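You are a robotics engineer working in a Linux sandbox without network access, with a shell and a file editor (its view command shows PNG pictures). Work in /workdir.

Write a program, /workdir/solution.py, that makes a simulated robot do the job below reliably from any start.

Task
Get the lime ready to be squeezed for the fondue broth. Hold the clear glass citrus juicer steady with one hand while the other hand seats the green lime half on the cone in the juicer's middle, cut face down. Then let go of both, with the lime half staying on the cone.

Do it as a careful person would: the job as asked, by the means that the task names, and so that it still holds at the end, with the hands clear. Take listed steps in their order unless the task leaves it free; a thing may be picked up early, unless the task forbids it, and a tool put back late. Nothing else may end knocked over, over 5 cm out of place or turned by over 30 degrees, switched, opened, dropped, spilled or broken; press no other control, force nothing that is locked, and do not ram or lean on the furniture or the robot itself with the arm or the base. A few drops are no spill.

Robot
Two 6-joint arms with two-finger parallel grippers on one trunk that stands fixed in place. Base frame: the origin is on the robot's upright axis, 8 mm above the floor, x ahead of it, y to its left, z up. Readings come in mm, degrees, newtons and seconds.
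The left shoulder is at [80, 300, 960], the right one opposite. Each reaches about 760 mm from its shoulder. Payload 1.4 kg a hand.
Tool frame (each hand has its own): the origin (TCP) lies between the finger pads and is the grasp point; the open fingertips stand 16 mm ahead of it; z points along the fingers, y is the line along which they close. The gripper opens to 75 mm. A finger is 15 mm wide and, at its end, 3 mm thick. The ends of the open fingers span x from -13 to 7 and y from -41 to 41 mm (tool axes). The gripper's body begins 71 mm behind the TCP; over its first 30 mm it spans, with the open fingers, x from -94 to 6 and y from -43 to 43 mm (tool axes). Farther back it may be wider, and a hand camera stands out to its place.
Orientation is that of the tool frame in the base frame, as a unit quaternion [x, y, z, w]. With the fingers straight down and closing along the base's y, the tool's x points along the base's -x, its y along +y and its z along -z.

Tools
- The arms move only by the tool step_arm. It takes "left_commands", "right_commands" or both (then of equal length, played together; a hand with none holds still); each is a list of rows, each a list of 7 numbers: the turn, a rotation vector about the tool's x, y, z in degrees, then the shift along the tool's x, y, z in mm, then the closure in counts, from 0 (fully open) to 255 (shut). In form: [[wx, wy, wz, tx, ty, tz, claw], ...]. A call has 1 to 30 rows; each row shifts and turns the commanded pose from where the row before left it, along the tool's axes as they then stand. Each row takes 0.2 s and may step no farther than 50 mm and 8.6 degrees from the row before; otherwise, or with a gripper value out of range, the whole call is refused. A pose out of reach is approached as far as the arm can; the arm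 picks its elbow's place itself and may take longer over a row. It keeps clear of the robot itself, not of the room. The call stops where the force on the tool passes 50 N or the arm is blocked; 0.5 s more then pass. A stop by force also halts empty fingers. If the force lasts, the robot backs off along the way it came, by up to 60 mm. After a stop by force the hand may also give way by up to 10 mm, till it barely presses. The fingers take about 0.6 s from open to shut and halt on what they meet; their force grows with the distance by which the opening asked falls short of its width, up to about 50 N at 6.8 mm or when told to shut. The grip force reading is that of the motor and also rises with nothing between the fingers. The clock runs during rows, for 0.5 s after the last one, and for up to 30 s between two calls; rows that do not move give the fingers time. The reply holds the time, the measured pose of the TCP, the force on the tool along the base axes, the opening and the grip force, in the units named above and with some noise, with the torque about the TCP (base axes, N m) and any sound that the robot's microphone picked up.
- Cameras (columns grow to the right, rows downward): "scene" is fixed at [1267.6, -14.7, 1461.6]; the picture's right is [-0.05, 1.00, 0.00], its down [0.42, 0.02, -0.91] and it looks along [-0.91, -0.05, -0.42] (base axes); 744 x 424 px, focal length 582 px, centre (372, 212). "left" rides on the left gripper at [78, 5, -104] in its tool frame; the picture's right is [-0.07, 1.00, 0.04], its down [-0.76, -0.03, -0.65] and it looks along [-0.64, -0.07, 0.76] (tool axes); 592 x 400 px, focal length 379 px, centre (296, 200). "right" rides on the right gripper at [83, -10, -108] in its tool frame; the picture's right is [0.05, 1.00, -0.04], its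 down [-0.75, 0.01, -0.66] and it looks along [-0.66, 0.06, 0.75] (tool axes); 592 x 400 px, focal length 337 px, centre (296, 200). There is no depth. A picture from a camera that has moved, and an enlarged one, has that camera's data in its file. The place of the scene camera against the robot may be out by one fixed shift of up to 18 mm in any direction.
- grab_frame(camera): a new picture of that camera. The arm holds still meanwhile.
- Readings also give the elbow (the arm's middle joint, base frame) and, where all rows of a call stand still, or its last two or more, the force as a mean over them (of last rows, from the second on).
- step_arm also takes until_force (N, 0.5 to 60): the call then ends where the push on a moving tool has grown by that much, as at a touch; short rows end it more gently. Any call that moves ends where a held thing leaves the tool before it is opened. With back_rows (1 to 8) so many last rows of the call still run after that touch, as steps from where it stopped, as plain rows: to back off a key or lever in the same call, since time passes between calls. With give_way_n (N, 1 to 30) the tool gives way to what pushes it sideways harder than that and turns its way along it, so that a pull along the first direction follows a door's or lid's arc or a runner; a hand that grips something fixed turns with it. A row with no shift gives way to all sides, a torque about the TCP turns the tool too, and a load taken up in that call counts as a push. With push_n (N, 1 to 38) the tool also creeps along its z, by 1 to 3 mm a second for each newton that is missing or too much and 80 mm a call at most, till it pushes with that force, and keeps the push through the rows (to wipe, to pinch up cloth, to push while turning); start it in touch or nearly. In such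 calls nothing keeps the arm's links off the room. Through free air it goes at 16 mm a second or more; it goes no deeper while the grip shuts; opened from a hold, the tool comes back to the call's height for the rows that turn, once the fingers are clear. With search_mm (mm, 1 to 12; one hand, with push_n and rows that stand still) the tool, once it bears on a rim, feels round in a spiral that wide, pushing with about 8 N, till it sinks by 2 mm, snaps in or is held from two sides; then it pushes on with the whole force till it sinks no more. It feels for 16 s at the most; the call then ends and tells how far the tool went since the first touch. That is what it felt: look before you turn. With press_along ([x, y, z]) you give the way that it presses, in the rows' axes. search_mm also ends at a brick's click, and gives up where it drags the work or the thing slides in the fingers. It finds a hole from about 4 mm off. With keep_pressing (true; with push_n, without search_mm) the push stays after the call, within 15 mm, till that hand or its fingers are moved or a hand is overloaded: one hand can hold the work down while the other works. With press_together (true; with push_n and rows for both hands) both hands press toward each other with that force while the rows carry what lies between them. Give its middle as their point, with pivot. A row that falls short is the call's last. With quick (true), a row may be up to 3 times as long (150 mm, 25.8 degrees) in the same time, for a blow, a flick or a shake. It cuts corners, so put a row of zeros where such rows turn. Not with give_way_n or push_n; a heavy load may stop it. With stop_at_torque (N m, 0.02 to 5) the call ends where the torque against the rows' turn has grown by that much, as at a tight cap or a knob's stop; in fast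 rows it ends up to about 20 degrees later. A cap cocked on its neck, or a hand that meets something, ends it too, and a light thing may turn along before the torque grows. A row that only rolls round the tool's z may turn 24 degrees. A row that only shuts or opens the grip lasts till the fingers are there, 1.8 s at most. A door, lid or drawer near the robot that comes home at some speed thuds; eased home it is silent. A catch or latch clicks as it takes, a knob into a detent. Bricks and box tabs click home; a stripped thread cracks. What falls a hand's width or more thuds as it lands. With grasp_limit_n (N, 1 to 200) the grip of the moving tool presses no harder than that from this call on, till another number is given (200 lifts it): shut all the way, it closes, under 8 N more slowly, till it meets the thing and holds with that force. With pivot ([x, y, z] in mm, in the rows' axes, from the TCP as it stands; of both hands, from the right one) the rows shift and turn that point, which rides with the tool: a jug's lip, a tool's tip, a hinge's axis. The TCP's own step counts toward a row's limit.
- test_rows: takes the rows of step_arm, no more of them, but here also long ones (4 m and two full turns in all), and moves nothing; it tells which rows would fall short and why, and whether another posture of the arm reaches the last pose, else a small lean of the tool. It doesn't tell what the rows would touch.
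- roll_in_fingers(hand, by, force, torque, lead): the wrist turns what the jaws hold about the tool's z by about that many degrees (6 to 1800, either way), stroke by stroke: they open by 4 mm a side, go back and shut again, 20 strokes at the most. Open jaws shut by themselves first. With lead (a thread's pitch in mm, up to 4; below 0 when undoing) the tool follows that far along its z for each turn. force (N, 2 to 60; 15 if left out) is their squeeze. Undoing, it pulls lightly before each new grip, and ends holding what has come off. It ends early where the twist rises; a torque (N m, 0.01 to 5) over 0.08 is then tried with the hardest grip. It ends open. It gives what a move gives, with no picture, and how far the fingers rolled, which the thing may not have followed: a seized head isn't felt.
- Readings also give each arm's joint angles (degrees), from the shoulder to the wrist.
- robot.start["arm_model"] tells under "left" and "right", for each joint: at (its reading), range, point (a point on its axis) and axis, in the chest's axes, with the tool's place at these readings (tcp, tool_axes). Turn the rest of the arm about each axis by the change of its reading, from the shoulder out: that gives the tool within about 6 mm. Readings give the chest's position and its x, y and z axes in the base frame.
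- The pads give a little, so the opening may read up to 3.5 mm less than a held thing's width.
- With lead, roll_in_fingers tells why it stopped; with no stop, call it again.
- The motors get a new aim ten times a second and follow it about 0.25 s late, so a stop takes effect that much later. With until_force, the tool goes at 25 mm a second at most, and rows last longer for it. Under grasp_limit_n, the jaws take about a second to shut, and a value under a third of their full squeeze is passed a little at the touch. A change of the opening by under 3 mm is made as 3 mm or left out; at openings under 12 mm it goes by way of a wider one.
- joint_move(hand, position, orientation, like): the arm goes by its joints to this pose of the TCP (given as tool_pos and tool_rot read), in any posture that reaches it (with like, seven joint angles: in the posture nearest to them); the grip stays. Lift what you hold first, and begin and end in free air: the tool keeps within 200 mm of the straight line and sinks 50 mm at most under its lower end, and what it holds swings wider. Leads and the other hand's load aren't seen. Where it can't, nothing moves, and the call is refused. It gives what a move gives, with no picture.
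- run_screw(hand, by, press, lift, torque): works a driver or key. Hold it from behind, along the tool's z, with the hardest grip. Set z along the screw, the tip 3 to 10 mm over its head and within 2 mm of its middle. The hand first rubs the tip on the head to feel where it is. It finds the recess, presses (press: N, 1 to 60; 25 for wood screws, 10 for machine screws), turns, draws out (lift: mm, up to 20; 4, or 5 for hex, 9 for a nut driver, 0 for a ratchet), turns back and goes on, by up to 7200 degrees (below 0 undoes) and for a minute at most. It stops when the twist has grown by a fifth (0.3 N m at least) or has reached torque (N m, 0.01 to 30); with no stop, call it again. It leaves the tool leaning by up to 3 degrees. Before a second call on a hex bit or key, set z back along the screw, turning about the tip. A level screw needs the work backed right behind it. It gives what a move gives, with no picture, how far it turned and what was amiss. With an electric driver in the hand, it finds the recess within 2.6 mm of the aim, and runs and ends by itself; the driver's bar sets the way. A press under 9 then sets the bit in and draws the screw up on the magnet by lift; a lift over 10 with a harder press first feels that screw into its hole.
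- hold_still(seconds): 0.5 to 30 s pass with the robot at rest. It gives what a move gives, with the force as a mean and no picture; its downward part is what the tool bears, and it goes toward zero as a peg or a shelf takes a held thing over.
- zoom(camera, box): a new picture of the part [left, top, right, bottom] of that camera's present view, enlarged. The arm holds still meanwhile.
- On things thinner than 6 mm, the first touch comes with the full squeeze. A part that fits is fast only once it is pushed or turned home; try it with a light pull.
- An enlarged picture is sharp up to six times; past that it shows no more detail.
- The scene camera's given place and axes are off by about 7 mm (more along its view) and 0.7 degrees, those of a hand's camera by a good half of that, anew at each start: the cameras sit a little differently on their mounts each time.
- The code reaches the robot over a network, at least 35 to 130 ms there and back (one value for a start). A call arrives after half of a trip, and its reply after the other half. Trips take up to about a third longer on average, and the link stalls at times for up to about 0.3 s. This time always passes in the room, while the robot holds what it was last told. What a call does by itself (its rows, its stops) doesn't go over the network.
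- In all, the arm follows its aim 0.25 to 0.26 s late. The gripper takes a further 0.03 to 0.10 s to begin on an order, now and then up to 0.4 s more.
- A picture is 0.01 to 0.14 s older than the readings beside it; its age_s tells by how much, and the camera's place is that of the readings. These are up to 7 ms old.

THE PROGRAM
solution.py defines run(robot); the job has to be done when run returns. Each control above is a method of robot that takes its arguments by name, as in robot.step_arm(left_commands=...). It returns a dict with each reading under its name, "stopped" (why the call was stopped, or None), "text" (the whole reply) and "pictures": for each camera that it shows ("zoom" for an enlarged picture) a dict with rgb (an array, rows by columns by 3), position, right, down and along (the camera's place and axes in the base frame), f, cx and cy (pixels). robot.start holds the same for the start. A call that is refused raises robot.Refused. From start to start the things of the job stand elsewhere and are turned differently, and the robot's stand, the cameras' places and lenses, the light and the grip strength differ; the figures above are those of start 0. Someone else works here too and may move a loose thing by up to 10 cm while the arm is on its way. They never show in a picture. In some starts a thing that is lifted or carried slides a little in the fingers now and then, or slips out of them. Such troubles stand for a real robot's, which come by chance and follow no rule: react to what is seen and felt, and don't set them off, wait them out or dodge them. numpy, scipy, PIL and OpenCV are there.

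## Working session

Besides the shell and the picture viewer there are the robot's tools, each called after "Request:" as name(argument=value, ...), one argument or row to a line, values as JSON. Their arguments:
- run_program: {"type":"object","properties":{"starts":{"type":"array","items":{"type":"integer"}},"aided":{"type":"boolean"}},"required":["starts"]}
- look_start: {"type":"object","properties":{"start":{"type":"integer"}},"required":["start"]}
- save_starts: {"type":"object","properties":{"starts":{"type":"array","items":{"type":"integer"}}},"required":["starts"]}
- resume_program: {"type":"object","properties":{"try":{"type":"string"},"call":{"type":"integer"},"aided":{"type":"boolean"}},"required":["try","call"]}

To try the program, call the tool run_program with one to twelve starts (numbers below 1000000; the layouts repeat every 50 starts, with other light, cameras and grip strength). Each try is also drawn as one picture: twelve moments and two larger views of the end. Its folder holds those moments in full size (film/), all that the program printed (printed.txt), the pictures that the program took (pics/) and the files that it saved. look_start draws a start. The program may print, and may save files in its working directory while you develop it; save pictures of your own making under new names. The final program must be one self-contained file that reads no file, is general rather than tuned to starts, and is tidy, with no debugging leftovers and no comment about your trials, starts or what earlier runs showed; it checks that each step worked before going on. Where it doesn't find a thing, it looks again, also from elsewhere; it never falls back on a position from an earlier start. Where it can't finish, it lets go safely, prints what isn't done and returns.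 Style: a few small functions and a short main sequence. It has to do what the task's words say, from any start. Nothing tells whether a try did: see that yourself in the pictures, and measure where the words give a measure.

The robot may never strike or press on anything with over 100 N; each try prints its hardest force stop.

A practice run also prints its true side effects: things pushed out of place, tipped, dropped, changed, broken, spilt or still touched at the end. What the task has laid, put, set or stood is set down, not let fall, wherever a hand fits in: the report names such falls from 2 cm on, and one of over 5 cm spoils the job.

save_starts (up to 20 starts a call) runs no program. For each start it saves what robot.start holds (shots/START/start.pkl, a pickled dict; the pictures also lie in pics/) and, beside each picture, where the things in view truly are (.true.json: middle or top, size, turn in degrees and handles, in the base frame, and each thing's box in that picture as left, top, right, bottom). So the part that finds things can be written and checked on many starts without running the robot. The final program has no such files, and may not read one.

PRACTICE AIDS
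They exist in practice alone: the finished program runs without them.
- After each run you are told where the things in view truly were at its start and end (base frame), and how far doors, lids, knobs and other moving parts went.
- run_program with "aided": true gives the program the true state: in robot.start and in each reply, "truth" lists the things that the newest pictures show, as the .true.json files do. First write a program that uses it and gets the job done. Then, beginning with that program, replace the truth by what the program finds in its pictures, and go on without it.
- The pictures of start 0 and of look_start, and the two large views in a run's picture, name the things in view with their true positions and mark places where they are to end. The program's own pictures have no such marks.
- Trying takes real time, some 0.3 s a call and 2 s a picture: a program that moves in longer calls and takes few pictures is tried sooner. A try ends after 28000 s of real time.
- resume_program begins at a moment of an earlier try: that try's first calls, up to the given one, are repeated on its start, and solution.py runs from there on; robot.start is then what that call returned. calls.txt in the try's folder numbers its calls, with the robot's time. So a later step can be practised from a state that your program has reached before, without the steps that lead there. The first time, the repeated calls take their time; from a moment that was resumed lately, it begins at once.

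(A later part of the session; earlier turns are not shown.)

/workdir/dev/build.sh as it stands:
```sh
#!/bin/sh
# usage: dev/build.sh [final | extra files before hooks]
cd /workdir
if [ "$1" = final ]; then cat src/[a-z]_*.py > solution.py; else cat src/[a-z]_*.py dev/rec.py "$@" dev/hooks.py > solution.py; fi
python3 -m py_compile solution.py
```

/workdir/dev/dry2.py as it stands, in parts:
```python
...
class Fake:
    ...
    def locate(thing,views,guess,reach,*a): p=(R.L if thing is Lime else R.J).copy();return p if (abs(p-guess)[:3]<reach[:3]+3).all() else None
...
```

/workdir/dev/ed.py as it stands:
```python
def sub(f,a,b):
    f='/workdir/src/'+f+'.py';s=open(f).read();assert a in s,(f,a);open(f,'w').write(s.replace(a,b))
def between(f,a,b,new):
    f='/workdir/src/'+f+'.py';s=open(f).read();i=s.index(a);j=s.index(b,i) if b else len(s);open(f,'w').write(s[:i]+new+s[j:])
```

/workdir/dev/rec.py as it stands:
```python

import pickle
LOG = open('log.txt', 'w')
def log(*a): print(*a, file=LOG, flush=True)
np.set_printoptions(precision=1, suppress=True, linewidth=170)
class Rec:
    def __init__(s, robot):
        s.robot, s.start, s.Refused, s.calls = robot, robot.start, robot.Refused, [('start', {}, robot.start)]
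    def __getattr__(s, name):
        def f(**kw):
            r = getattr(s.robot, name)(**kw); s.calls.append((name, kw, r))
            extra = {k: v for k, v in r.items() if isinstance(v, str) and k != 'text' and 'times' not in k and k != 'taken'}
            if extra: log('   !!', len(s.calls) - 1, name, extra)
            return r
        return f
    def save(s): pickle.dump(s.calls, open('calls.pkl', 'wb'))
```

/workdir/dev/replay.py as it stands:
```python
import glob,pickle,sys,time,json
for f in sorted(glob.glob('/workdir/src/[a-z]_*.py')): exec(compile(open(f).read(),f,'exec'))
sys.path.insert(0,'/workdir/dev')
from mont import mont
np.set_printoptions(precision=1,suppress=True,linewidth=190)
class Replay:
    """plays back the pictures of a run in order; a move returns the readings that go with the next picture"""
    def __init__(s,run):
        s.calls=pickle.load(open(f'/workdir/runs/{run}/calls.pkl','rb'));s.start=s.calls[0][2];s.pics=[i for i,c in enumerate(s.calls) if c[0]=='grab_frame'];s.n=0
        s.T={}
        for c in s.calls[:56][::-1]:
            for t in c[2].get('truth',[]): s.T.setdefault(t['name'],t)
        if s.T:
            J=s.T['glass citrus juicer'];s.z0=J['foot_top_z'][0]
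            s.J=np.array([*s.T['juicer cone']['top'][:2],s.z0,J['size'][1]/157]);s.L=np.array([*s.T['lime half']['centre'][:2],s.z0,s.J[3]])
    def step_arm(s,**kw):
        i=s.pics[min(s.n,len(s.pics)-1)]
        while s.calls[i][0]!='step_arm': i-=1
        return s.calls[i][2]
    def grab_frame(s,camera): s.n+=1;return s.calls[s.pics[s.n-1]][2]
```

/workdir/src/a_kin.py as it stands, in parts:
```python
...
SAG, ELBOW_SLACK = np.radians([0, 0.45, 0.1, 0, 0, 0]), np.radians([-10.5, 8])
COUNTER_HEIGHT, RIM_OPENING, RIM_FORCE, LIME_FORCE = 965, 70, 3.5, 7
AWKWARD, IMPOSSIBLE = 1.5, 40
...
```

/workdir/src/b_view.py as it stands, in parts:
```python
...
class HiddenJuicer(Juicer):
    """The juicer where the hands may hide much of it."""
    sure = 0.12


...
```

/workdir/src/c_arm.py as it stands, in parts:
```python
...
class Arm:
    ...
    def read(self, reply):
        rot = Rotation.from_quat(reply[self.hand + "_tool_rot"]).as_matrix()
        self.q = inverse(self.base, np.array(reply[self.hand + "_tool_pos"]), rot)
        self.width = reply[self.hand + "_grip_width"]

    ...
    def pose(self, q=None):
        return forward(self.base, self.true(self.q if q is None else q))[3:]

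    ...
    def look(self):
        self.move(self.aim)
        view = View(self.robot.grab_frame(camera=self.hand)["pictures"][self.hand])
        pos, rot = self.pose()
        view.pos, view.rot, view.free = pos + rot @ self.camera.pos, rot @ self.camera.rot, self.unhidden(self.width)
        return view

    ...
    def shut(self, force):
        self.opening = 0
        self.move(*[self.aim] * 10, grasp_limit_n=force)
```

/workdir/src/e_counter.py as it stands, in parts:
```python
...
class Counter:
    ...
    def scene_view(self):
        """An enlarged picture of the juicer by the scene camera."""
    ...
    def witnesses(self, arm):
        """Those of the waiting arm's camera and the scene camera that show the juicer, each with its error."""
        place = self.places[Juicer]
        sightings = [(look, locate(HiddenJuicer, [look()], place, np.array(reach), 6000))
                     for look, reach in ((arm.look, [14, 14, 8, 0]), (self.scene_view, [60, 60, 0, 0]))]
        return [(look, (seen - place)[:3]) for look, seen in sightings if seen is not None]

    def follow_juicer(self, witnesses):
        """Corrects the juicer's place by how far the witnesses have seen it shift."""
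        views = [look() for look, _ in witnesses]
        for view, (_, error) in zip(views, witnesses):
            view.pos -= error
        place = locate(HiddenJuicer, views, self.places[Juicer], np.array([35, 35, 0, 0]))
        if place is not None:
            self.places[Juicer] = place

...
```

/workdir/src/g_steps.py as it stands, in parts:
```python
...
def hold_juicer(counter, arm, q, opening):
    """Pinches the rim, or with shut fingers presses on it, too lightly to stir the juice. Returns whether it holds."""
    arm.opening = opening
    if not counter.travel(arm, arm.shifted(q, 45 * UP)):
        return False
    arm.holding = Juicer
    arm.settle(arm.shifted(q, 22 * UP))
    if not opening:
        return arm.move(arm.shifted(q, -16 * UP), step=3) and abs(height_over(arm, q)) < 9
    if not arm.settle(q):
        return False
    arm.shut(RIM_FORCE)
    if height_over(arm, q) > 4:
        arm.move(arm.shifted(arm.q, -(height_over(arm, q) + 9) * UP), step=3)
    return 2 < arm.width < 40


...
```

View /tmp/m.png

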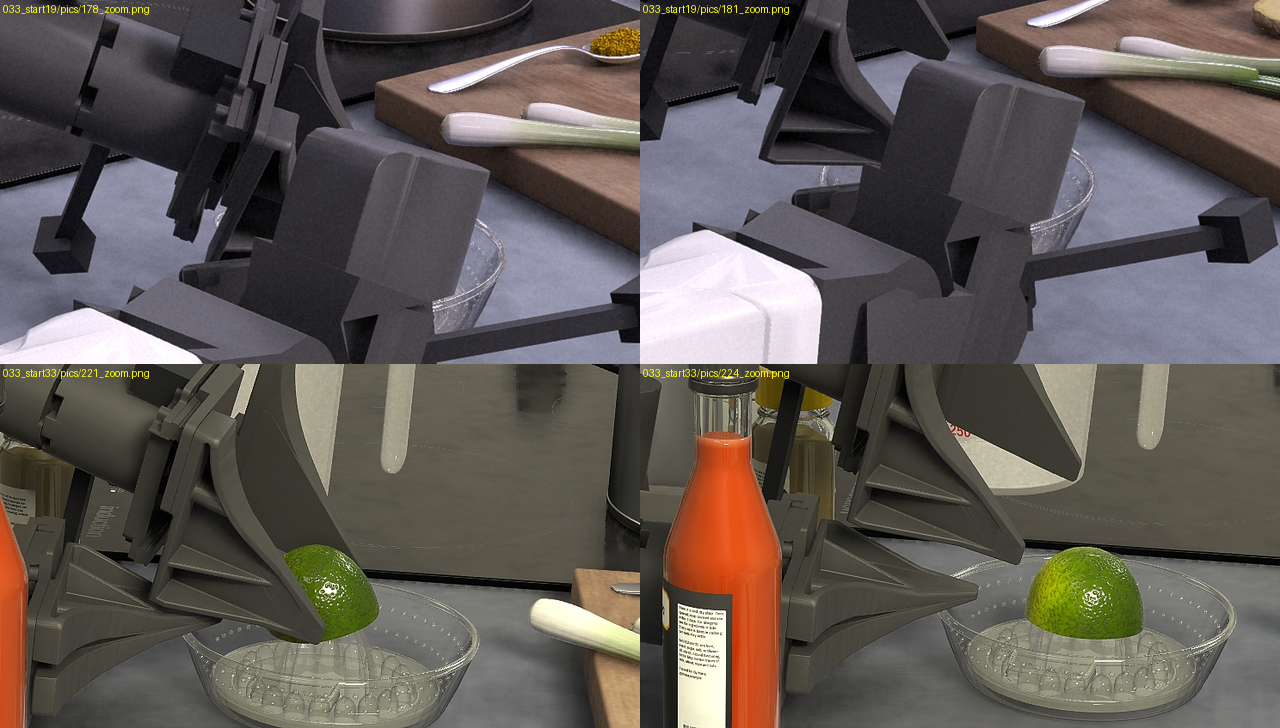

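```bash
cd /workdir; cat src/f_poses.py | sed -n '/def seating_cost/,$p'; cat src/g_steps.py | sed -n '/def seated/,$p'; grep -v "_pose\|seating_cost\|sight handle" runs/033_start22/log.txt | cut -c1-150 | sed -n '1,4p;15,40p'
```

```text
def seating_cost(counter, arm):
    seat, seating = usual_seat_pose(counter, arm)
    picking = pick_pose(counter, arm, counter.places[Lime], tilt_of(arm.pose(seat)[1]))[1]
    across = (counter.places[Lime] - counter.places[Juicer])[1] * SIDE[arm.hand] < 0
    return seating + hold_pose(counter, arm.other, seat)[2] + min(picking, 1) + 0.5 * across


def best_slide(counter, seater, tilt):
    """The cheapest way to slide the lime straight to where the seater can pick it up: its cost, arm and shift."""
    lime = counter.places[Lime][:3]
    shifts = grid(np.arange(-210, 51, 20), np.arange(-210, 211, 20), 0)
    spots, ways = lime + shifts, lime + np.linspace(14 * unit(shifts), shifts, 8, axis=1)
    cost = nearness(ways, 32, counter.posts(Juicer), posts=True) + np.linalg.norm(shifts, axis=1) / 250
    cost += np.exp((45 - counter.depth(spots)) / 5)
    cost += np.maximum(np.linalg.norm(spots - seater.base, axis=1) - 610, 0) / 50
    few = np.argsort(cost)[:60]
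    cost = cost[few] + [min(pick_pose(counter, seater, spot, tilt)[1], 3 * AWKWARD) for spot in spots[few]]
    slides = [(cost[i] + slide_pose(counter, arm, shifts[few[i]])[1], arm, shifts[few[i]])
              for i in np.argsort(cost)[:10] for arm in counter.arms]
    return min(slides, key=lambda slide: slide[0])
def seated(counter):
    """Whether the lime is on the cone rather than on the counter."""
    offset = counter.places[Lime][:3] - seat_point(counter)
    if np.hypot(*offset[:2]) < 15 and abs(offset[2]) < 13:
        return True
    if np.hypot(*offset[:2]) < Juicer.rim_radius:
        raise Unfinished("it lies beside the cone, in the juicer's dish")
    return False


def move_lime(counter):
    """Takes the lime one step on: onto the cone, or first to a handier spot. Returns whether it is on the cone."""
    costs = {arm: seating_cost(counter, arm) for arm in counter.arms}
    seater = min(costs, key=costs.get)
    if costs[seater] > IMPOSSIBLE:
        raise Unfinished("the two hands can't both reach the juicer")
    seat = usual_seat_pose(counter, seater)[0]
    tilt = tilt_of(seater.pose(seat)[1])
    picking = pick_pose(counter, seater, counter.places[Lime], tilt)[1]
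    sliding, arm, shift = best_slide(counter, seater, tilt) if picking > AWKWARD else (np.inf, seater, None)
    if min(picking, sliding) > IMPOSSIBLE:
        raise Unfinished("neither hand can reach it")
    if sliding < picking:
        moved = np.linalg.norm(counter.places[Lime] - counter.inspect(arm, Lime))
        q, cost = slide_pose(counter, arm, shift)
        if moved < 25 and cost < sliding + AWKWARD:
            slide_lime(counter, arm, q, shift)
    else:
        arm = seater
        seat_lime(counter, arm, seat, picking + 3 * AWKWARD)
        release(counter, arm)
    counter.inspect(arm, Lime)
    withdraw(counter, arm)
    return seated(counter)


def run(robot):
    left, right = arms = [Arm(robot, hand) for hand in SIDE]
    left.other, right.other, counter = right, left, None
    try:
        for arm in arms:
            raise_arm(arm)
        counter = Counter(robot, arms)
        if not any(move_lime(counter) for _ in range(8)):
            raise Unfinished("it couldn't be got there")
        print("The lime half sits on the cone.")
    except (Unfinished, robot.Refused) as trouble:
        print("Not done: the lime half isn't seated on the cone:", trouble)
    for arm in sorted(arms, key=has_lime) if counter else ():
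        withdraw(counter, arm)
41 locate Fingers 6 reach 13 0.50 [-3.3 -1.4 11.2  0. ]
41 survey left [-0.1 -0.4 -0.1 -5.8 -0.7  1. ] 600
77 locate Fingers 6 reach 13 0.49 [ 4.7  1.  -1.3  0. ]
77 survey right [-0.   0.6  0.1  0.6  1.6  3.5] 618
91 slide_lime right tilt 62 slope 62 q4 2 q5 85 by [-70  30] err [15.7 -9.5  2.5] L-J [  38. -190.    0.] tiltL 0 J [586. 222. 968.] 0
97 locate Lime 2 reach 40.0 0.73 [621.5  32.  967.8 101.5] err [-2.5 -0.  -0.2  0.7]
104 locate Juicer 2 reach 40.0 0.55 [584.4 222.5 970.7 100.8] err [-1.6  0.5  2.7  0.8]
111 locate Juicer 2 reach 40.0 0.50 [592.2 225.3 967.  101.2] err [ 6.2  3.3 -1.   1.2]
117 locate Lime 2 reach 40.0 0.64 [629.5  31.8 971.8 101.4] err [ 5.5 -0.2  3.8  0.6]
120 locate Lime 1 reach 12 0.75 [622.5  30.  975.1 101.4] err [-1.5 -2.   7.1  0.6]
122 settle left err [-1.   0.3 -0.5] L-J [  38. -190.    0.] tiltL 0 J [586. 222. 968.] 0
124 shut left w 48.9 tcp-L [ 3.  -4.3 23.3] L-J [  39. -187.    0.] tiltL 0 J [586. 222. 968.] 0
129 locate HiddenJuicer 1 reach 14 0.35 [585.3 217.6 973.  101.2] err [-0.7 -4.4  5.   1.2]
130 locate HiddenJuicer 1 reach 60 0.31 [566.6 232.8 967.  101.2] err [-19.4  10.8  -1.    1.2]
133 settle right err [-0.3 -1.3 -0.8] L-J [-2. 68. 64.] tiltL 8 J [586. 222. 968.] 0
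139 settle right err [-0.3 -0.2 -3.5] L-J [-2. 68. 64.] tiltL 8 J [586. 222. 968.] 0
140 shut right w 6.2 tcp-L [  -2.8 -138.   -27.1] L-J [ 1. 73. 64.] tiltL 8 J [583. 217. 968.] 0
141 hold_juicer right True open 70 tilt 66 slope 27 q4 -30 q5 40 over 1 w 6.2 L-J [ 1. 73. 64.] tiltL 8 J [583. 217. 968.] 0
144 locate HiddenJuicer 2 reach 35 0.27 [588.2 220.6 967.  101.2] err [ 5.2  3.6 -1.   1.2]
146 settle left err [0.2 1.8 0.1] L-J [ 5. 17. 54.] tiltL 2 J [583. 217. 968.] 0
152 settle left err [ 5.2 -1.2 10.7] L-J [10. 15. 53.] tiltL 2 J [584. 216. 968.] 0
154 before open left w 49.1 6.9 aim-pose [ -6.1   9.4 -29.8] L-J [ 2. -1. 31.] tiltL 4 J [586. 217. 968.] 0
156 let_go left L-J [ 1. -1. 30.] tiltL 3 J [586. 218. 968.] 0
157 before open right w 6.5 4.8 aim-pose [-2.6  1.8  1.1] L-J [ 0. -1. 30.] tiltL 3 J [587. 218. 968.] 0
159 let_go right L-J [ 1. -1. 30.] tiltL 3 J [586. 218. 968.] 0
166 locate Juicer 2 reach 40.0 0.28 [589.3 220.1 967.  101.4] err [ 3.3  2.1 -1.   1.4]
172 locate Lime 2 reach 40.0 0.61 [595.1 220.1 995.7 101.4] err [ 8.1  3.1 -2.3  0.6]
```

```bash
cd /workdir && cat > /tmp/e.py <<'EOF'
exec(open('dev/ed.py').read())
sub('b_view','sure = 0.12','sure = 0.15')
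between('e_counter','        sightings = [(look','    def follow_juicer','''        near = locate(HiddenJuicer, [arm.look()], place, np.array([14, 14, 8, 0]), 6000)
        far = locate(HiddenJuicer, [self.scene_view()], place, np.array([60, 60, 0, 0]), 6000)
        if near is not None:
            place[:2] = (place + near)[:2] / 2
        sightings = (arm.look, near), (self.scene_view, far)
        return [(look, (seen - place)[:3]) for look, seen in sightings if seen is not None]

''')
sub('e_counter','[35, 35, 0, 0]','[24, 24, 0, 0]')
sub('f_poses','''    spots, ways = lime + shifts''','''    shifts = shifts[np.linalg.norm(shifts, axis=1) > 25]
    spots, ways = lime + shifts''')
sub('g_steps','if sliding < picking:','if 1.25 * sliding < picking:')
sub('a_kin','COUNTER_HEIGHT, RIM_OPENING, RIM_FORCE, LIME_FORCE = 965, 70, 3.5, 7','COUNTER_HEIGHT, RIM_OPENING = 965, 70\nRIM_FORCE, SLANTED_RIM_FORCE, LIME_FORCE = 3.5, 1.8, 7')
sub('g_steps','arm.shut(RIM_FORCE)','arm.shut(np.interp(abs(arm.pose()[1][2, 1]), [0.38, 0.48], [RIM_FORCE, SLANTED_RIM_FORCE]))')
sub('c_arm','grasp_limit_n=force','grasp_limit_n=float(force)')
EOF
python3 /tmp/e.py && dev/build.sh && OMP_NUM_THREADS=1 python3 dev/dry.py && dev/build.sh final
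```

```text
The lime half sits on the cone.
cpu 33.498934815
```

Request:
run_program(
  starts=[51,52],
)

```text
start 51: the program ran to its end; ended at 209 s after 144 calls; force stops 0; side effects: none; picture: runs/034_start51/film.png
truly, at the start (base frame, mm): glass citrus juicer middle [439.0, 202.0, 1004.0], turned 151.0 degrees; lime half middle [539.0, -20.0, 994.0], turned -45.0 degrees; juicer cone top [444.0, 211.0, 1007.0], turned -70.0 degrees; curry jar middle [465.0, 440.0, 1036.0], turned -108.0 degrees; lid middle [465.0, 440.0, 1084.0], turned -108.0 degrees; paprika jar middle [568.0, 402.0, 1036.0], turned -15.0 degrees; lid middle [568.0, 402.0, 1084.0], turned -15.0 degrees; washing-up liquid bottle middle [507.0, -238.0, 1097.0], turned -89.0 degrees; wooden spoon middle [569.0, -403.0, 985.0], turned 1.0 degrees; top utensil unit drawer middle [587.0, 100.0, 847.0], slid to 0.0 (shut 0.0, open 510.0); lid middle [507.0, -238.0, 1211.0], turned -89.0 degrees; spring onion middle [691.0, 187.0, 1010.0], turned -83.0 degrees; fondue pot middle [619.0, -641.0, 1033.0], turned -63.0 degrees; spring onion middle [737.0, 171.0, 1010.0], turned -83.0 degrees
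truly, at the end (base frame, mm): glass citrus juicer middle [438.0, 204.0, 1004.0], turned 150.0 degrees; lime half middle [443.0, 214.0, 1024.0], turned -15.0 degrees; juicer cone top [443.0, 213.0, 1007.0], turned -71.0 degrees; lid middle [507.0, -238.0, 1211.0], turned -89.0 degrees; lid middle [465.0, 440.0, 1084.0], turned -108.0 degrees; washing-up liquid bottle middle [507.0, -238.0, 1097.0], turned -89.0 degrees; curry jar middle [465.0, 440.0, 1036.0], turned -108.0 degrees; lid middle [568.0, 402.0, 1084.0], turned -15.0 degrees; paprika jar middle [568.0, 402.0, 1036.0], turned -15.0 degrees; wooden spoon middle [569.0, -403.0, 985.0], turned 1.0 degrees; spring onion middle [691.0, 187.0, 1010.0], turned -83.0 degrees; lemongrass stalk middle [715.0, -228.0, 982.0], turned -7.0 degrees; teaspoon middle [750.0, 293.0, 1008.0], turned -3.0 degrees; spring onion middle [737.0, 171.0, 1010.0], turned -83.0 degrees; saucepan middle [667.0, 546.0, 1039.0], turned 158.0 degrees
truly, parts that move: top utensil unit drawer slides from 0 (shut) to 510 (open) mm: 0 at the start, 0 to 0 on the way, 0 at the end; four zone key slides from 0 (shut) to 2 (open) mm: -0 at the start, -0 to -0 on the way, -0 at the end; three zone key slides from 0 (shut) to 2 (open) mm: -0 at the start, -0 to -0 on the way, -0 at the end; two zone key slides from 0 (shut) to 2 (open) mm: -0 at the start, -0 to -0 on the way, -0 at the end; spring onion leaf turns from -70 (shut) to 70 (open) degrees: 0 at the start, 0 to 0 on the way, 0 at the end; spring onion leaf turns from -70 (shut) to 70 (open) degrees: 0 at the start, 0 to 0 on the way, 0 at the end; spring onion leaf turns from -70 (shut) to 70 (open) degrees: 0 at the start, 0 to 0 on the way, 0 at the end; spring onion leaf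 turns from -70 (shut) to 70 (open) degrees: -0.1 at the start, -0.1 to -0.1 on the way, -0.1 at the end
The lime half sits on the cone.

start 52: the program ran to its end; ended at 814 s after 431 calls; force stops 0; side effects: none; picture: runs/034_start52/film.png
truly, at the start (base frame, mm): glass citrus juicer middle [524.0, 75.0, 975.0], turned 96.0 degrees; lime half middle [465.0, -125.0, 965.0], turned -97.0 degrees; juicer cone top [534.0, 76.0, 977.0], turned -125.0 degrees; chilli sauce bottle middle [514.0, 286.0, 1045.0], turned 32.0 degrees; lid middle [514.0, 286.0, 1136.0], turned 32.0 degrees; four zone key middle [463.0, 478.0, 953.0], slid to -0.0 (shut 0.0, open 2.0); wooden spoon middle [502.0, -395.0, 956.0], turned -9.0 degrees; fondue pot middle [509.0, -634.0, 1003.0], turned -73.0 degrees; lid middle [504.0, -277.0, 1048.0], turned -154.0 degrees; turmeric jar middle [504.0, -277.0, 1001.0], turned -154.0 degrees; soy sauce bottle middle [657.0, 233.0, 1043.0], turned -43.0 degrees; lid middle [657.0, 233.0, 1133.0], turned -43.0 degrees; top utensil unit drawer middle [608.0, 90.0, 819.0], slid to 0.0 (shut 0.0, open 503.0)
truly, at the end (base frame, mm): glass citrus juicer middle [527.0, 88.0, 975.0], turned 97.0 degrees; lime half middle [533.0, -18.0, 965.0], turned -146.0 degrees; juicer cone top [537.0, 89.0, 977.0], turned -124.0 degrees; lid middle [514.0, 286.0, 1136.0], turned 32.0 degrees; lid middle [504.0, -277.0, 1048.0], turned -154.0 degrees; chilli sauce bottle middle [514.0, 286.0, 1045.0], turned 32.0 degrees; turmeric jar middle [504.0, -277.0, 1001.0], turned -154.0 degrees; lid middle [657.0, 233.0, 1133.0], turned -43.0 degrees; wooden spoon middle [502.0, -395.0, 956.0], turned -9.0 degrees; soy sauce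 bottle middle [657.0, 233.0, 1043.0], turned -43.0 degrees; lemongrass stalk middle [643.0, -266.0, 953.0], turned -4.0 degrees; fondue pot middle [509.0, -634.0, 1003.0], turned -73.0 degrees; lemongrass stalk middle [654.0, -182.0, 953.0], turned -30.0 degrees; small garnish bowl middle [706.0, -343.0, 967.0], turned -93.0 degrees
truly, parts that move: four zone key slides from 0 (shut) to 2 (open) mm: -0 at the start, -0 to -0 on the way, -0 at the end; top utensil unit drawer slides from 0 (shut) to 503 (open) mm: 0 at the start, 0 to 0 on the way, 0 at the end; three zone key slides from 0 (shut) to 2 (open) mm: -0 at the start, -0 to -0 on the way, -0 at the end; spring onion leaf turns from -70 (shut) to 70 (open) degrees: 0 at the start, 0 to 0 on the way, 0 at the end; spring onion leaf turns from -70 (shut) to 70 (open) degrees: -0 at the start, -0 to -0 on the way, -0 at the end; spring onion leaf turns from -70 (shut) to 70 (open) degrees: -0 at the start, -0 to -0 on the way, -0 at the end; spring onion leaf turns from -70 (shut) to 70 (open) degrees: 0 at the start, 0 to 0 on the way, 0 at the end; spring onion leaf turns from -70 (shut) to 70 (open) degrees: -0 at the start, -0 to -0 on the way, -0 at the end
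Not done: the lime half isn't seated on the cone: it couldn't be got there
```

```bash
cd /workdir && ls && ls runs | tail -20 && wc -l src/*.py
```

```text
__pycache__
dev
log.txt
old
pics
runs
shots
solution.py
src
start0
030_start20
030_start21
030_start22
030_start24
030_start28
030_start29
030_start30
030_start31
030_start32
030_start9
031_start31
032_start31
033_start19
033_start22
033_start31
033_start33
033_start6
033_start9
034_start51
034_start52
   96 src/a_kin.py
  187 src/b_view.py
  126 src/c_arm.py
   74 src/d_survey.py
  191 src/e_counter.py
  141 src/f_poses.py
  177 src/g_steps.py
  992 total
```

```bash
cd /workdir && cat src/a_kin.py src/b_view.py src/c_arm.py
```

```text
"""Seats a lime half on a glass juicer's cone while the other hand holds the juicer by its rim.

Lengths are in mm. A thing's place is (x, y, z, size): the middle of its underside and its size against the nominal one.
"""
import copy

import cv2
import numpy as np
from scipy import optimize, spatial
from scipy.spatial.transform import Rotation

SIDE = {"left": 1, "right": -1}
UP = np.array([0.0, 0.0, 1.0])
UPPER_ARM, FOREARM, ELBOW_KINK = 264.0, np.hypot(245, 60), np.arctan2(60, 245)
JOINT_LOW = np.radians([-100, -60, 24, -87, -80, -117])
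JOINT_HIGH = np.radians([100, 115, 160, 87, 80, 117])
FINGERS_DOWN = np.radians([0, 5, 87.5, 87.5, 0, 0])
STRAIGHT_ELBOW, STRETCH = np.radians(45), np.array([0, 0.49, -1, 0.51, 0, 0])
SAG, ELBOW_SLACK = np.radians([0, 0.45, 0.1, 0, 0, 0]), np.radians([-10.5, 8])
COUNTER_HEIGHT, RIM_OPENING = 965, 70
RIM_FORCE, SLANTED_RIM_FORCE, LIME_FORCE = 3.5, 1.8, 7
AWKWARD, IMPOSSIBLE = 1.5, 40
RANDOM = np.random.default_rng(0)


class Unfinished(Exception):
    """A step that cannot be done."""


# Geometry


def turn(axis, angle):
    """Rotation matrices about a base axis (0, 1, 2) for any array of angles in radians."""
    angle = np.asarray(angle, float)
    i, j = (axis + 1) % 3, (axis + 2) % 3
    rot = np.zeros(angle.shape + (3, 3))
    rot[..., axis, axis] = 1
    rot[..., i, i] = rot[..., j, j] = np.cos(angle)
    rot[..., j, i], rot[..., i, j] = np.sin(angle), -np.sin(angle)
    return rot


def rotation(vector):
    return Rotation.from_rotvec(vector, degrees=True).as_matrix()


def unit(v):
    return v / np.linalg.norm(v, axis=-1, keepdims=True)


def circle(count):
    return turn(2, np.arange(count) * 2 * np.pi / count)[:, :, 0]


def grid(*axes):
    return np.stack(np.meshgrid(*axes), -1).reshape(-1, len(axes))


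def along(corners):
    """Points on the lines from corner to corner."""
    return np.linspace(corners[:-1], corners[1:], 12, axis=1)[:, 1:-1].reshape(-1, 3)


def forward(base, q):
    """Elbow, wrist and wrist motor, then the TCP and the tool's axes, for joint angles q."""
    q = np.moveaxis(q, -1, 0)
    yaw = turn(2, q[0])
    elbow = base + yaw @ [20, 0, 0] + yaw @ turn(1, q[1]) @ [0, 0, UPPER_ARM]
    wrist = elbow + yaw @ turn(1, q[1] + q[2] - ELBOW_KINK) @ [0, 0, FOREARM]
    link = yaw @ turn(1, q[1] + q[2] + q[3])
    rot = link @ turn(0, -q[4]) @ turn(2, q[5])
    return elbow, wrist, wrist + link @ [-66, 0, 68], wrist + link @ [0, 0, 74] + rot @ [44, 0, 166.3], rot


def inverse(base, pos, rot):
    """Joint angles for tool poses; a pose too far off gives a straight elbow, which is past its limit."""
    centre = pos - rot @ [44, 0, 166.3] - base
    yaw = np.arctan2(centre[..., 1], centre[..., 0])
    local = turn(2, -yaw) @ rot
    pitch = np.arctan2(local[..., 0, 2], local[..., 2, 2]) % (2 * np.pi)
    out = np.hypot(centre[..., 0], centre[..., 1]) - 20 - 74 * np.sin(pitch)
    rise = centre[..., 2] - 74 * np.cos(pitch)
    bend = np.arccos(np.clip((out**2 + rise**2 - UPPER_ARM**2 - FOREARM**2) / (2 * UPPER_ARM * FOREARM), -1, 1))
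    shoulder = np.arctan2(out, rise) - np.arctan2(FOREARM * np.sin(bend), UPPER_ARM + FOREARM * np.cos(bend))
    return np.stack([yaw, shoulder, bend + ELBOW_KINK, pitch - shoulder - bend - ELBOW_KINK,
                     np.arcsin(np.clip(local[..., 1, 2], -1, 1)), np.arctan2(local[..., 1, 0], local[..., 1, 1])], -1)


def within_limits(q):
    """The nearest joint angles that the arm can take; it gives up reach rather than height."""
    return np.clip(q + np.minimum(q[..., 2:3] - JOINT_LOW[2], 0) * STRETCH, JOINT_LOW, JOINT_HIGH)


def reachable(q):
    return np.minimum(q - JOINT_LOW, JOINT_HIGH - q).min(-1) > np.radians(1)


# Seeing


class View:
    """A picture and its camera. 'free' marks the pixels that the gripper doesn't hide."""

    def __init__(self, picture):
        self.rgb, self.f = picture["rgb"], picture["f"]
        self.centre = np.array([picture["cx"], picture["cy"]]) - 0.5
        self.pos = np.array(picture["position"], float)
        self.rot = Rotation.from_matrix(np.column_stack([picture[k] for k in ("right", "down", "along")])).as_matrix()
        self.grey = cv2.cvtColor(self.rgb, cv2.COLOR_RGB2GRAY)
        self.free = np.ones(self.grey.shape, np.uint8)

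    def project(self, points):
        local = (points - self.pos) @ self.rot
        pixels = self.centre + self.f * local[..., :2] / np.maximum(local[..., 2:], 1)
        return np.clip(pixels, -1e4, 1e4).astype(np.float32)

    def rays(self, pixels):
        flat = (pixels - self.centre) / self.f
        return unit(np.concatenate([flat, np.ones_like(flat[..., :1])], -1) @ self.rot.T)

    def homography(self, z):
        """Takes (x, y) on the level plane at height z to pixels."""
        lens = np.array([[self.f, 0, self.centre[0]], [0, self.f, self.centre[1]], [0, 0, 1]])
        return lens @ self.rot.T @ np.column_stack([[1, 0, 0], [0, 1, 0], z * UP - self.pos])


def sample(image, pixels):
    return cv2.remap(image, pixels, None, cv2.INTER_LINEAR)


def blurred(image, sigma):
    return cv2.GaussianBlur(image.astype(np.float32), (0, 0), sigma)


def fall(colour, view, pixels, normals, sigma):
    """By how much a colour falls across the pixels, along their normals."""
    down, right = np.gradient(colour) * view.free
    edges = blurred(np.dstack([right, down]), sigma) * -np.sqrt(2 * np.pi * (sigma**2 + 1))
    return (sample(edges, pixels) @ [1, -1j] * normals).real


class Juicer:
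    """Clear glass, known by the thin edges that run along its rim and its floor."""
    name, width, rough, sure = "juicer", 145, 1.0, 0.27
    rim_radius, rim_height, seat_height, flare = 67.5, 35, 30, np.radians(19.5)

    @staticmethod
    def outline(eye, places):
        rings = np.array([circle(48) * Juicer.rim_radius + Juicer.rim_height * UP, circle(48) * 54.5 + 6.5 * UP])
        return places[:, None, None, :3] + places[:, None, None, 3:] * rings

    @staticmethod
    def evidence(view, pixels, normals, sigma):
        down, right = np.gradient(blurred(np.log(view.grey + 20.0), 0.8))
        energy = right**2 + down**2
        weight = view.free / (blurred(energy, 1) + 4 * np.median(energy) + 1e-9)
        edges = blurred(np.dstack([(right**2 - down**2) * weight, 2 * right * down * weight]), sigma)
        return (sample(edges, pixels) @ [1, -1j] * normals**2).real


class HiddenJuicer(Juicer):
    """The juicer where the hands may hide much of it."""
    sure = 0.15


class Handle:
    """The loop that sticks out from the juicer's rim. Its place is the juicer's, followed by its bearing."""
    bearings = np.radians(np.arange(0, 360, 1.5))
    evidence = Juicer.evidence

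    @staticmethod
    def outline(eye, places):
        loop = along([[71, -17.5, 34], [87, -17.5, 34], [87, 17.5, 34], [71, 17.5, 34]])
        return (places[:, None, :3] + places[:, None, 3:4] * (loop @ turn(2, -places[:, 4])))[:, None]


class Fingers:
    """The shut fingers as their own hand's camera sees them, in tool axes."""
    rough, sure = 0.7, 0.4
    evidence = Juicer.evidence

    @staticmethod
    def outline(eye, places):
        half = along([[6, 0, 16], [6, 1.9, 15.3], [6, 6.2, -10.8], [6, 23, -52.5], [6, 23, -64.3], [6, 0, -64.3]])
        return places[:, None, None, :3] + np.vstack([half, half[::-1] * [1, -1, 1]])


class Lime:
    """A dome, known by the fall of green-yellow colour across its outline."""
    name, width, rough, sure = "lime half", 75, 2.0, 0.38
    radii = np.array([26.3, 26.3, 34])

    @staticmethod
    def outermost(directions):
        return Lime.radii * unit(np.maximum(directions, [-np.inf, -np.inf, 1e-9]) * Lime.radii)

    @staticmethod
    def outline(eye, places):
        sight = unit(places[:, None, :3] - eye)
        across = unit(np.cross(sight, UP))
        outward = circle(40)[:, :1] * across + circle(40)[:, 1:2] * np.cross(sight, across)
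        return (places[:, None, :3] + places[:, None, 3:] * Lime.outermost(outward))[:, None]

    @staticmethod
    def evidence(view, pixels, normals, sigma):
        red, green, blue = cv2.split(blurred(view.rgb, 0.7) + 2)
        colour = np.clip((1 - blue / green) / 0.6, 0, 1) * np.clip((1.5 - red / green) / 0.3, 0, 1)
        return fall(colour, view, pixels, normals, sigma)


class Edge:
    """The counter's front edge, known by the fall of its blue tint. Its place is a point on it and its slant."""
    rough, sure = 2.0, -np.inf

    @staticmethod
    def outline(eye, places):
        direction = places[:, 3:] * [1, 0, 0] + [0, 1, 0]
        return (places[:, None, :3] + np.linspace(-450, 300, 60)[:, None] * direction[:, None])[:, None]

    @staticmethod
    def evidence(view, pixels, normals, sigma):
        _, green, blue = cv2.split(blurred(view.rgb, 0.7) + 20)
        return fall(np.clip(blue / green - np.median(blue / green), -0.15, 0.15), view, pixels, normals, sigma)


def agreement(thing, views, places, blur):
    """How well the thing's outline at each place fits the views, seen with a blur in mm."""
    total = shown = 0
    for view in views:
        pixels = view.project(thing.outline(view.pos, places))
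        normals = ((np.roll(pixels, 1, 2) - np.roll(pixels, -1, 2)) @ [1j, -1]).reshape(len(places), -1)
        pixels = pixels.reshape(len(places), -1, 2)
        sigma = np.clip(blur * view.f / np.linalg.norm(places[:, :3].mean(0) - view.pos), 0.8, 15)
        free = sample(view.free, pixels)
        total = total + (free * thing.evidence(view, pixels, normals / (abs(normals) + 1e-9), sigma)).mean(1)
        shown = shown + free.mean(1)
    return total / np.maximum(shown, 0.4 + 0.3 * len(views))


def locate(thing, views, guess, reach, count=3000):
    """The thing's place within reach of the guess, or None where the views don't show it there."""
    places = guess + RANDOM.uniform(-1, 1, (count, 4)) * reach
    for blur in (3, 2.2, 1.5, 1, 0.7, 0.7):
        scores = agreement(thing, views, places, max(blur, thing.rough))
        best = places[np.argsort(-scores)[:15]]
        places = np.repeat(best, 40, 0) + RANDOM.normal(size=(600, 4)) * [0.7, 0.7, 0.7, 0.005] * blur
        places = np.clip(places, guess - reach, guess + reach)
    return best[:5].mean(0) if scores.max() > thing.sure else None


def follow_corners(views, free):
    """Pixels (view, corner, 2) of corners followed from view to view; NaN where one isn't seen."""
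    tracks = np.zeros((len(views), 0, 2), np.float32)
    flow = dict(nextPts=None, winSize=(13, 13), maxLevel=3)
    for i, (old, new) in enumerate(zip(views, views[1:])):
        unused = free.copy()
        for pixel in tracks[i, np.isfinite(tracks[i, :, 0])]:
            cv2.circle(unused, pixel.astype(int), 5, 0, -1)
        corners = cv2.goodFeaturesToTrack(blurred(old.grey, 1), 500, 0.002, 5, mask=unused, blockSize=5)[:, 0]
        tracks = np.pad(tracks, ((0, 0), (len(corners), 0), (0, 0)), constant_values=np.nan)
        tracks[i, :len(corners)] = corners
        live = np.flatnonzero(np.isfinite(tracks[i, :, 0]))
        warp = new.homography(960) @ np.linalg.inv(old.homography(960))
        aligned = cv2.warpPerspective(new.grey, warp, old.grey.shape[::-1], borderMode=cv2.BORDER_REPLICATE,
                                      flags=cv2.WARP_INVERSE_MAP | cv2.INTER_CUBIC)
        there, found, _ = cv2.calcOpticalFlowPyrLK(old.grey, aligned, tracks[i, live], **flow)
        back, returned, _ = cv2.calcOpticalFlowPyrLK(aligned, old.grey, there, **flow)
        there = cv2.perspectiveTransform(there[:, None], warp)
        good = (found & returned & sample(free, there))[:, 0] > 0
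        good &= np.linalg.norm(back - tracks[i, live], axis=1) < 0.4
        tracks[i + 1, live[good]] = there[good, 0]
    return tracks[:, np.isfinite(tracks[..., 0]).sum(0) >= 3]


def triangulate(eyes, rays, seen):
    """The points where the rays (view, corner, 3) meet, and the angle by which each ray misses its point."""
    across = (np.eye(3) - rays[..., None] * rays[..., None, :]) * seen[..., None, None]
    rows = np.concatenate([across, across @ (eyes.mean(0) - eyes)[:, None, :, None]], -1)
    meeting = np.linalg.eigh((rows.swapaxes(2, 3) @ rows).sum(0))[1][..., 0]
    points = eyes.mean(0) + meeting[:, :3] / meeting[:, 3:]
    sights = points - eyes[:, None]
    return points, np.cross(sights, rays) * (seen / (sights * rays).sum(-1))[..., None]


# The arms


class Arm:
    """Joint angles are the motors' readings; poses are the true ones, once the joints' offsets are calibrated."""

    def __init__(self, robot, hand):
        self.robot, self.hand = robot, hand
        self.base = np.array([60.0, 300 * SIDE[hand], 960])
        self.offsets, self.opening = np.zeros(6), 75
        self.other = self.holding = self.load = None
        self.read(robot.start)
        self.aim = self.q
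        pos, rot = self.pose()
        self.camera = View(robot.start["pictures"][hand])
        self.camera.pos, self.camera.rot = (self.camera.pos - pos) @ rot, rot.T @ self.camera.rot

    def read(self, reply):
        rot = Rotation.from_quat(reply[self.hand + "_tool_rot"]).as_matrix()
        self.q = inverse(self.base, np.array(reply[self.hand + "_tool_pos"]), rot)
        self.width = reply[self.hand + "_grip_width"]

    def true(self, q):
        """The true joint angles. The readings hide the shift of the TCP by the offsets, as far as the elbow allows."""
        shift = forward(self.base, FINGERS_DOWN + self.offsets)[3] - forward(self.base, FINGERS_DOWN)[3]
        change = 100 * (inverse(self.base + shift / 100, *forward(self.base, q)[3:]) - q)
        elbow = change[..., 2:3] + 1e-9
        return q + self.offsets + change * np.clip(elbow, *ELBOW_SLACK) / elbow

    def pose(self, q=None):
        return forward(self.base, self.true(self.q if q is None else q))[3:]

    def joints(self, pos, rot):
        goal = inverse(self.base, pos, rot)
        q = goal - self.offsets
        for _ in range(4):
            q = q + goal - self.true(q)
        return q

    def heading(self, point):
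        return np.arctan2(point[1] - self.base[1], point[0] - self.base[0])

    def shifted(self, q, shift):
        """Joints for the TCP shifted from its pose at q, with the tool leaning out as far as the wrist needs."""
        pos, rot = self.pose(q)
        leans = rotation(np.arange(0, 70, 0.5)[:, None] * -turn(2, self.heading(pos))[:, 1])
        options = self.joints(pos + shift, leans @ rot)
        return within_limits(options[reachable(options).argmax()])

    def spheres(self, q, opening=None):
        """Centres and radii of spheres that fill out the arm; the first five are the load and the fingertips."""
        elbow, wrist, motor, pos, rot = forward(self.base, self.true(q))
        half = (max(self.opening, self.width) if opening is None else opening) / 2
        side = np.array([[-2, half + 1, 11, 5], [-6, half + 3, -8, 9], [-9, half + 7, -28, 13], [-8, half + 11, -53, 15],
                         [-36, half + 11, -50, 16], [-70, half + 11, -62, 16], [-20, 22, -86, 26], [-68, 22, -86, 27]])
        hand = np.vstack([[0, 0, 0, 16 if self.holding is Lime else -50], np.hstack([side, side * [1, -1, 1, 1]]).reshape(-1, 4),
                          [-44, 0, -125, 33], [-44, 0, -170, 35], [35, 0, -118, 14],
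                          [*(self.camera.pos - 14 * self.camera.rot[:, 2]), 15]])
        links = np.stack([motor, *np.linspace(wrist, elbow, 5)], -2)
        centres = np.concatenate([pos[..., None, :] + hand[:, :3] @ np.swapaxes(rot, -1, -2), links], -2)
        return centres, np.r_[hand[:, 3], 42, 42, 36, 36, 36, 45]

    def obstacle(self, q=None, opening=None):
        """The spheres (x, y, z, radius) that the other arm keeps out of; the links get a wider berth than the hand."""
        centres, radii = self.spheres(self.q if q is None else q, opening)
        return np.column_stack([centres, radii + np.interp(radii, [15, 36], [0, 25])])

    def unhidden(self, opening):
        """The pixels of the hand's camera that the gripper leaves free."""
        finger = np.array([[x, opening / 2 + y, z] for z, back, thick in ((21, -8, 7), (-60, -95, 36), (-75, -95, 36))
                           for x in (back, 5) for y in (-3, thick)])
        free = np.ones_like(self.camera.free)
        for part in (finger, finger * [1, -1, 1], grid((-97, 9), (-52, 52), (-64, -85))):
            cv2.fillConvexPoly(free, cv2.convexHull(self.camera.project(part).astype(np.int32)), 0)
        return cv2.erode(free, np.ones((7, 7)), borderValue=0)

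    def look(self):
        self.move(self.aim)
        view = View(self.robot.grab_frame(camera=self.hand)["pictures"][self.hand])
        pos, rot = self.pose()
        view.pos, view.rot, view.free = pos + rot @ self.camera.pos, rot @ self.camera.rot, self.unhidden(self.width)
        return view

    def move(self, *stations, step=30, **options):
        """Goes through the joint stations, about step mm a row. Returns whether it got through without a stop."""
        path = [self.aim]
        for goal in within_limits(np.array(stations)):
            pos, rot = self.pose(np.linspace(path[-1], goal, 21))
            way = max(np.linalg.norm(np.diff(pos, axis=0), axis=1).max(),
                      200 * np.linalg.norm(np.diff(rot, axis=0), axis=(1, 2)).max())
            path.extend(np.linspace(path[-1], goal, int(20 * way / step) + 2)[1:])
        pos, rot = forward(self.base, np.array(path))[3:]
        back = Rotation.from_matrix(rot[:-1]).inv()
        rows = np.column_stack([(back * Rotation.from_matrix(rot[1:])).as_rotvec(degrees=True),
                                back.apply(np.diff(pos, axis=0)), [round(255 - 3.4 * self.opening)] * len(back)])
        for first in range(0, len(rows), 30):
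            reply = self.robot.step_arm(**{self.hand + "_commands": rows[first:first + 30].tolist()}, **options)
            self.read(reply)
            self.other.read(reply)
            if f"{self.other.hand} hand" in (reply["stopped"] or ""):
                self.other.aim = self.other.q
            if reply["stopped"] or "out of reach" in reply["text"]:
                self.aim = self.q
                return False
        self.aim = path[-1]
        return True

    def settle(self, goal):
        """Goes slowly to the goal and makes up for what the soft joints stay short. Returns whether it is there."""
        aim = goal
        for gain in (0.8, 0.6, 0.5, 0.5, 0.5, 0):
            if not self.move(aim, aim, aim, step=6):
                return False
            miss, lag = np.linalg.norm(self.pose()[0] - self.pose(goal)[0]), goal - self.q
            if miss < 2:
                break
            if goal[2] < STRAIGHT_ELBOW:
                lag += lag[2] * STRETCH
            aim = np.clip(aim + gain * lag, goal - 0.05, goal + 0.05)
        return miss < 6

    def shut(self, force):
        self.opening = 0
        self.move(*[self.aim] * 10, grasp_limit_n=float(force))
```

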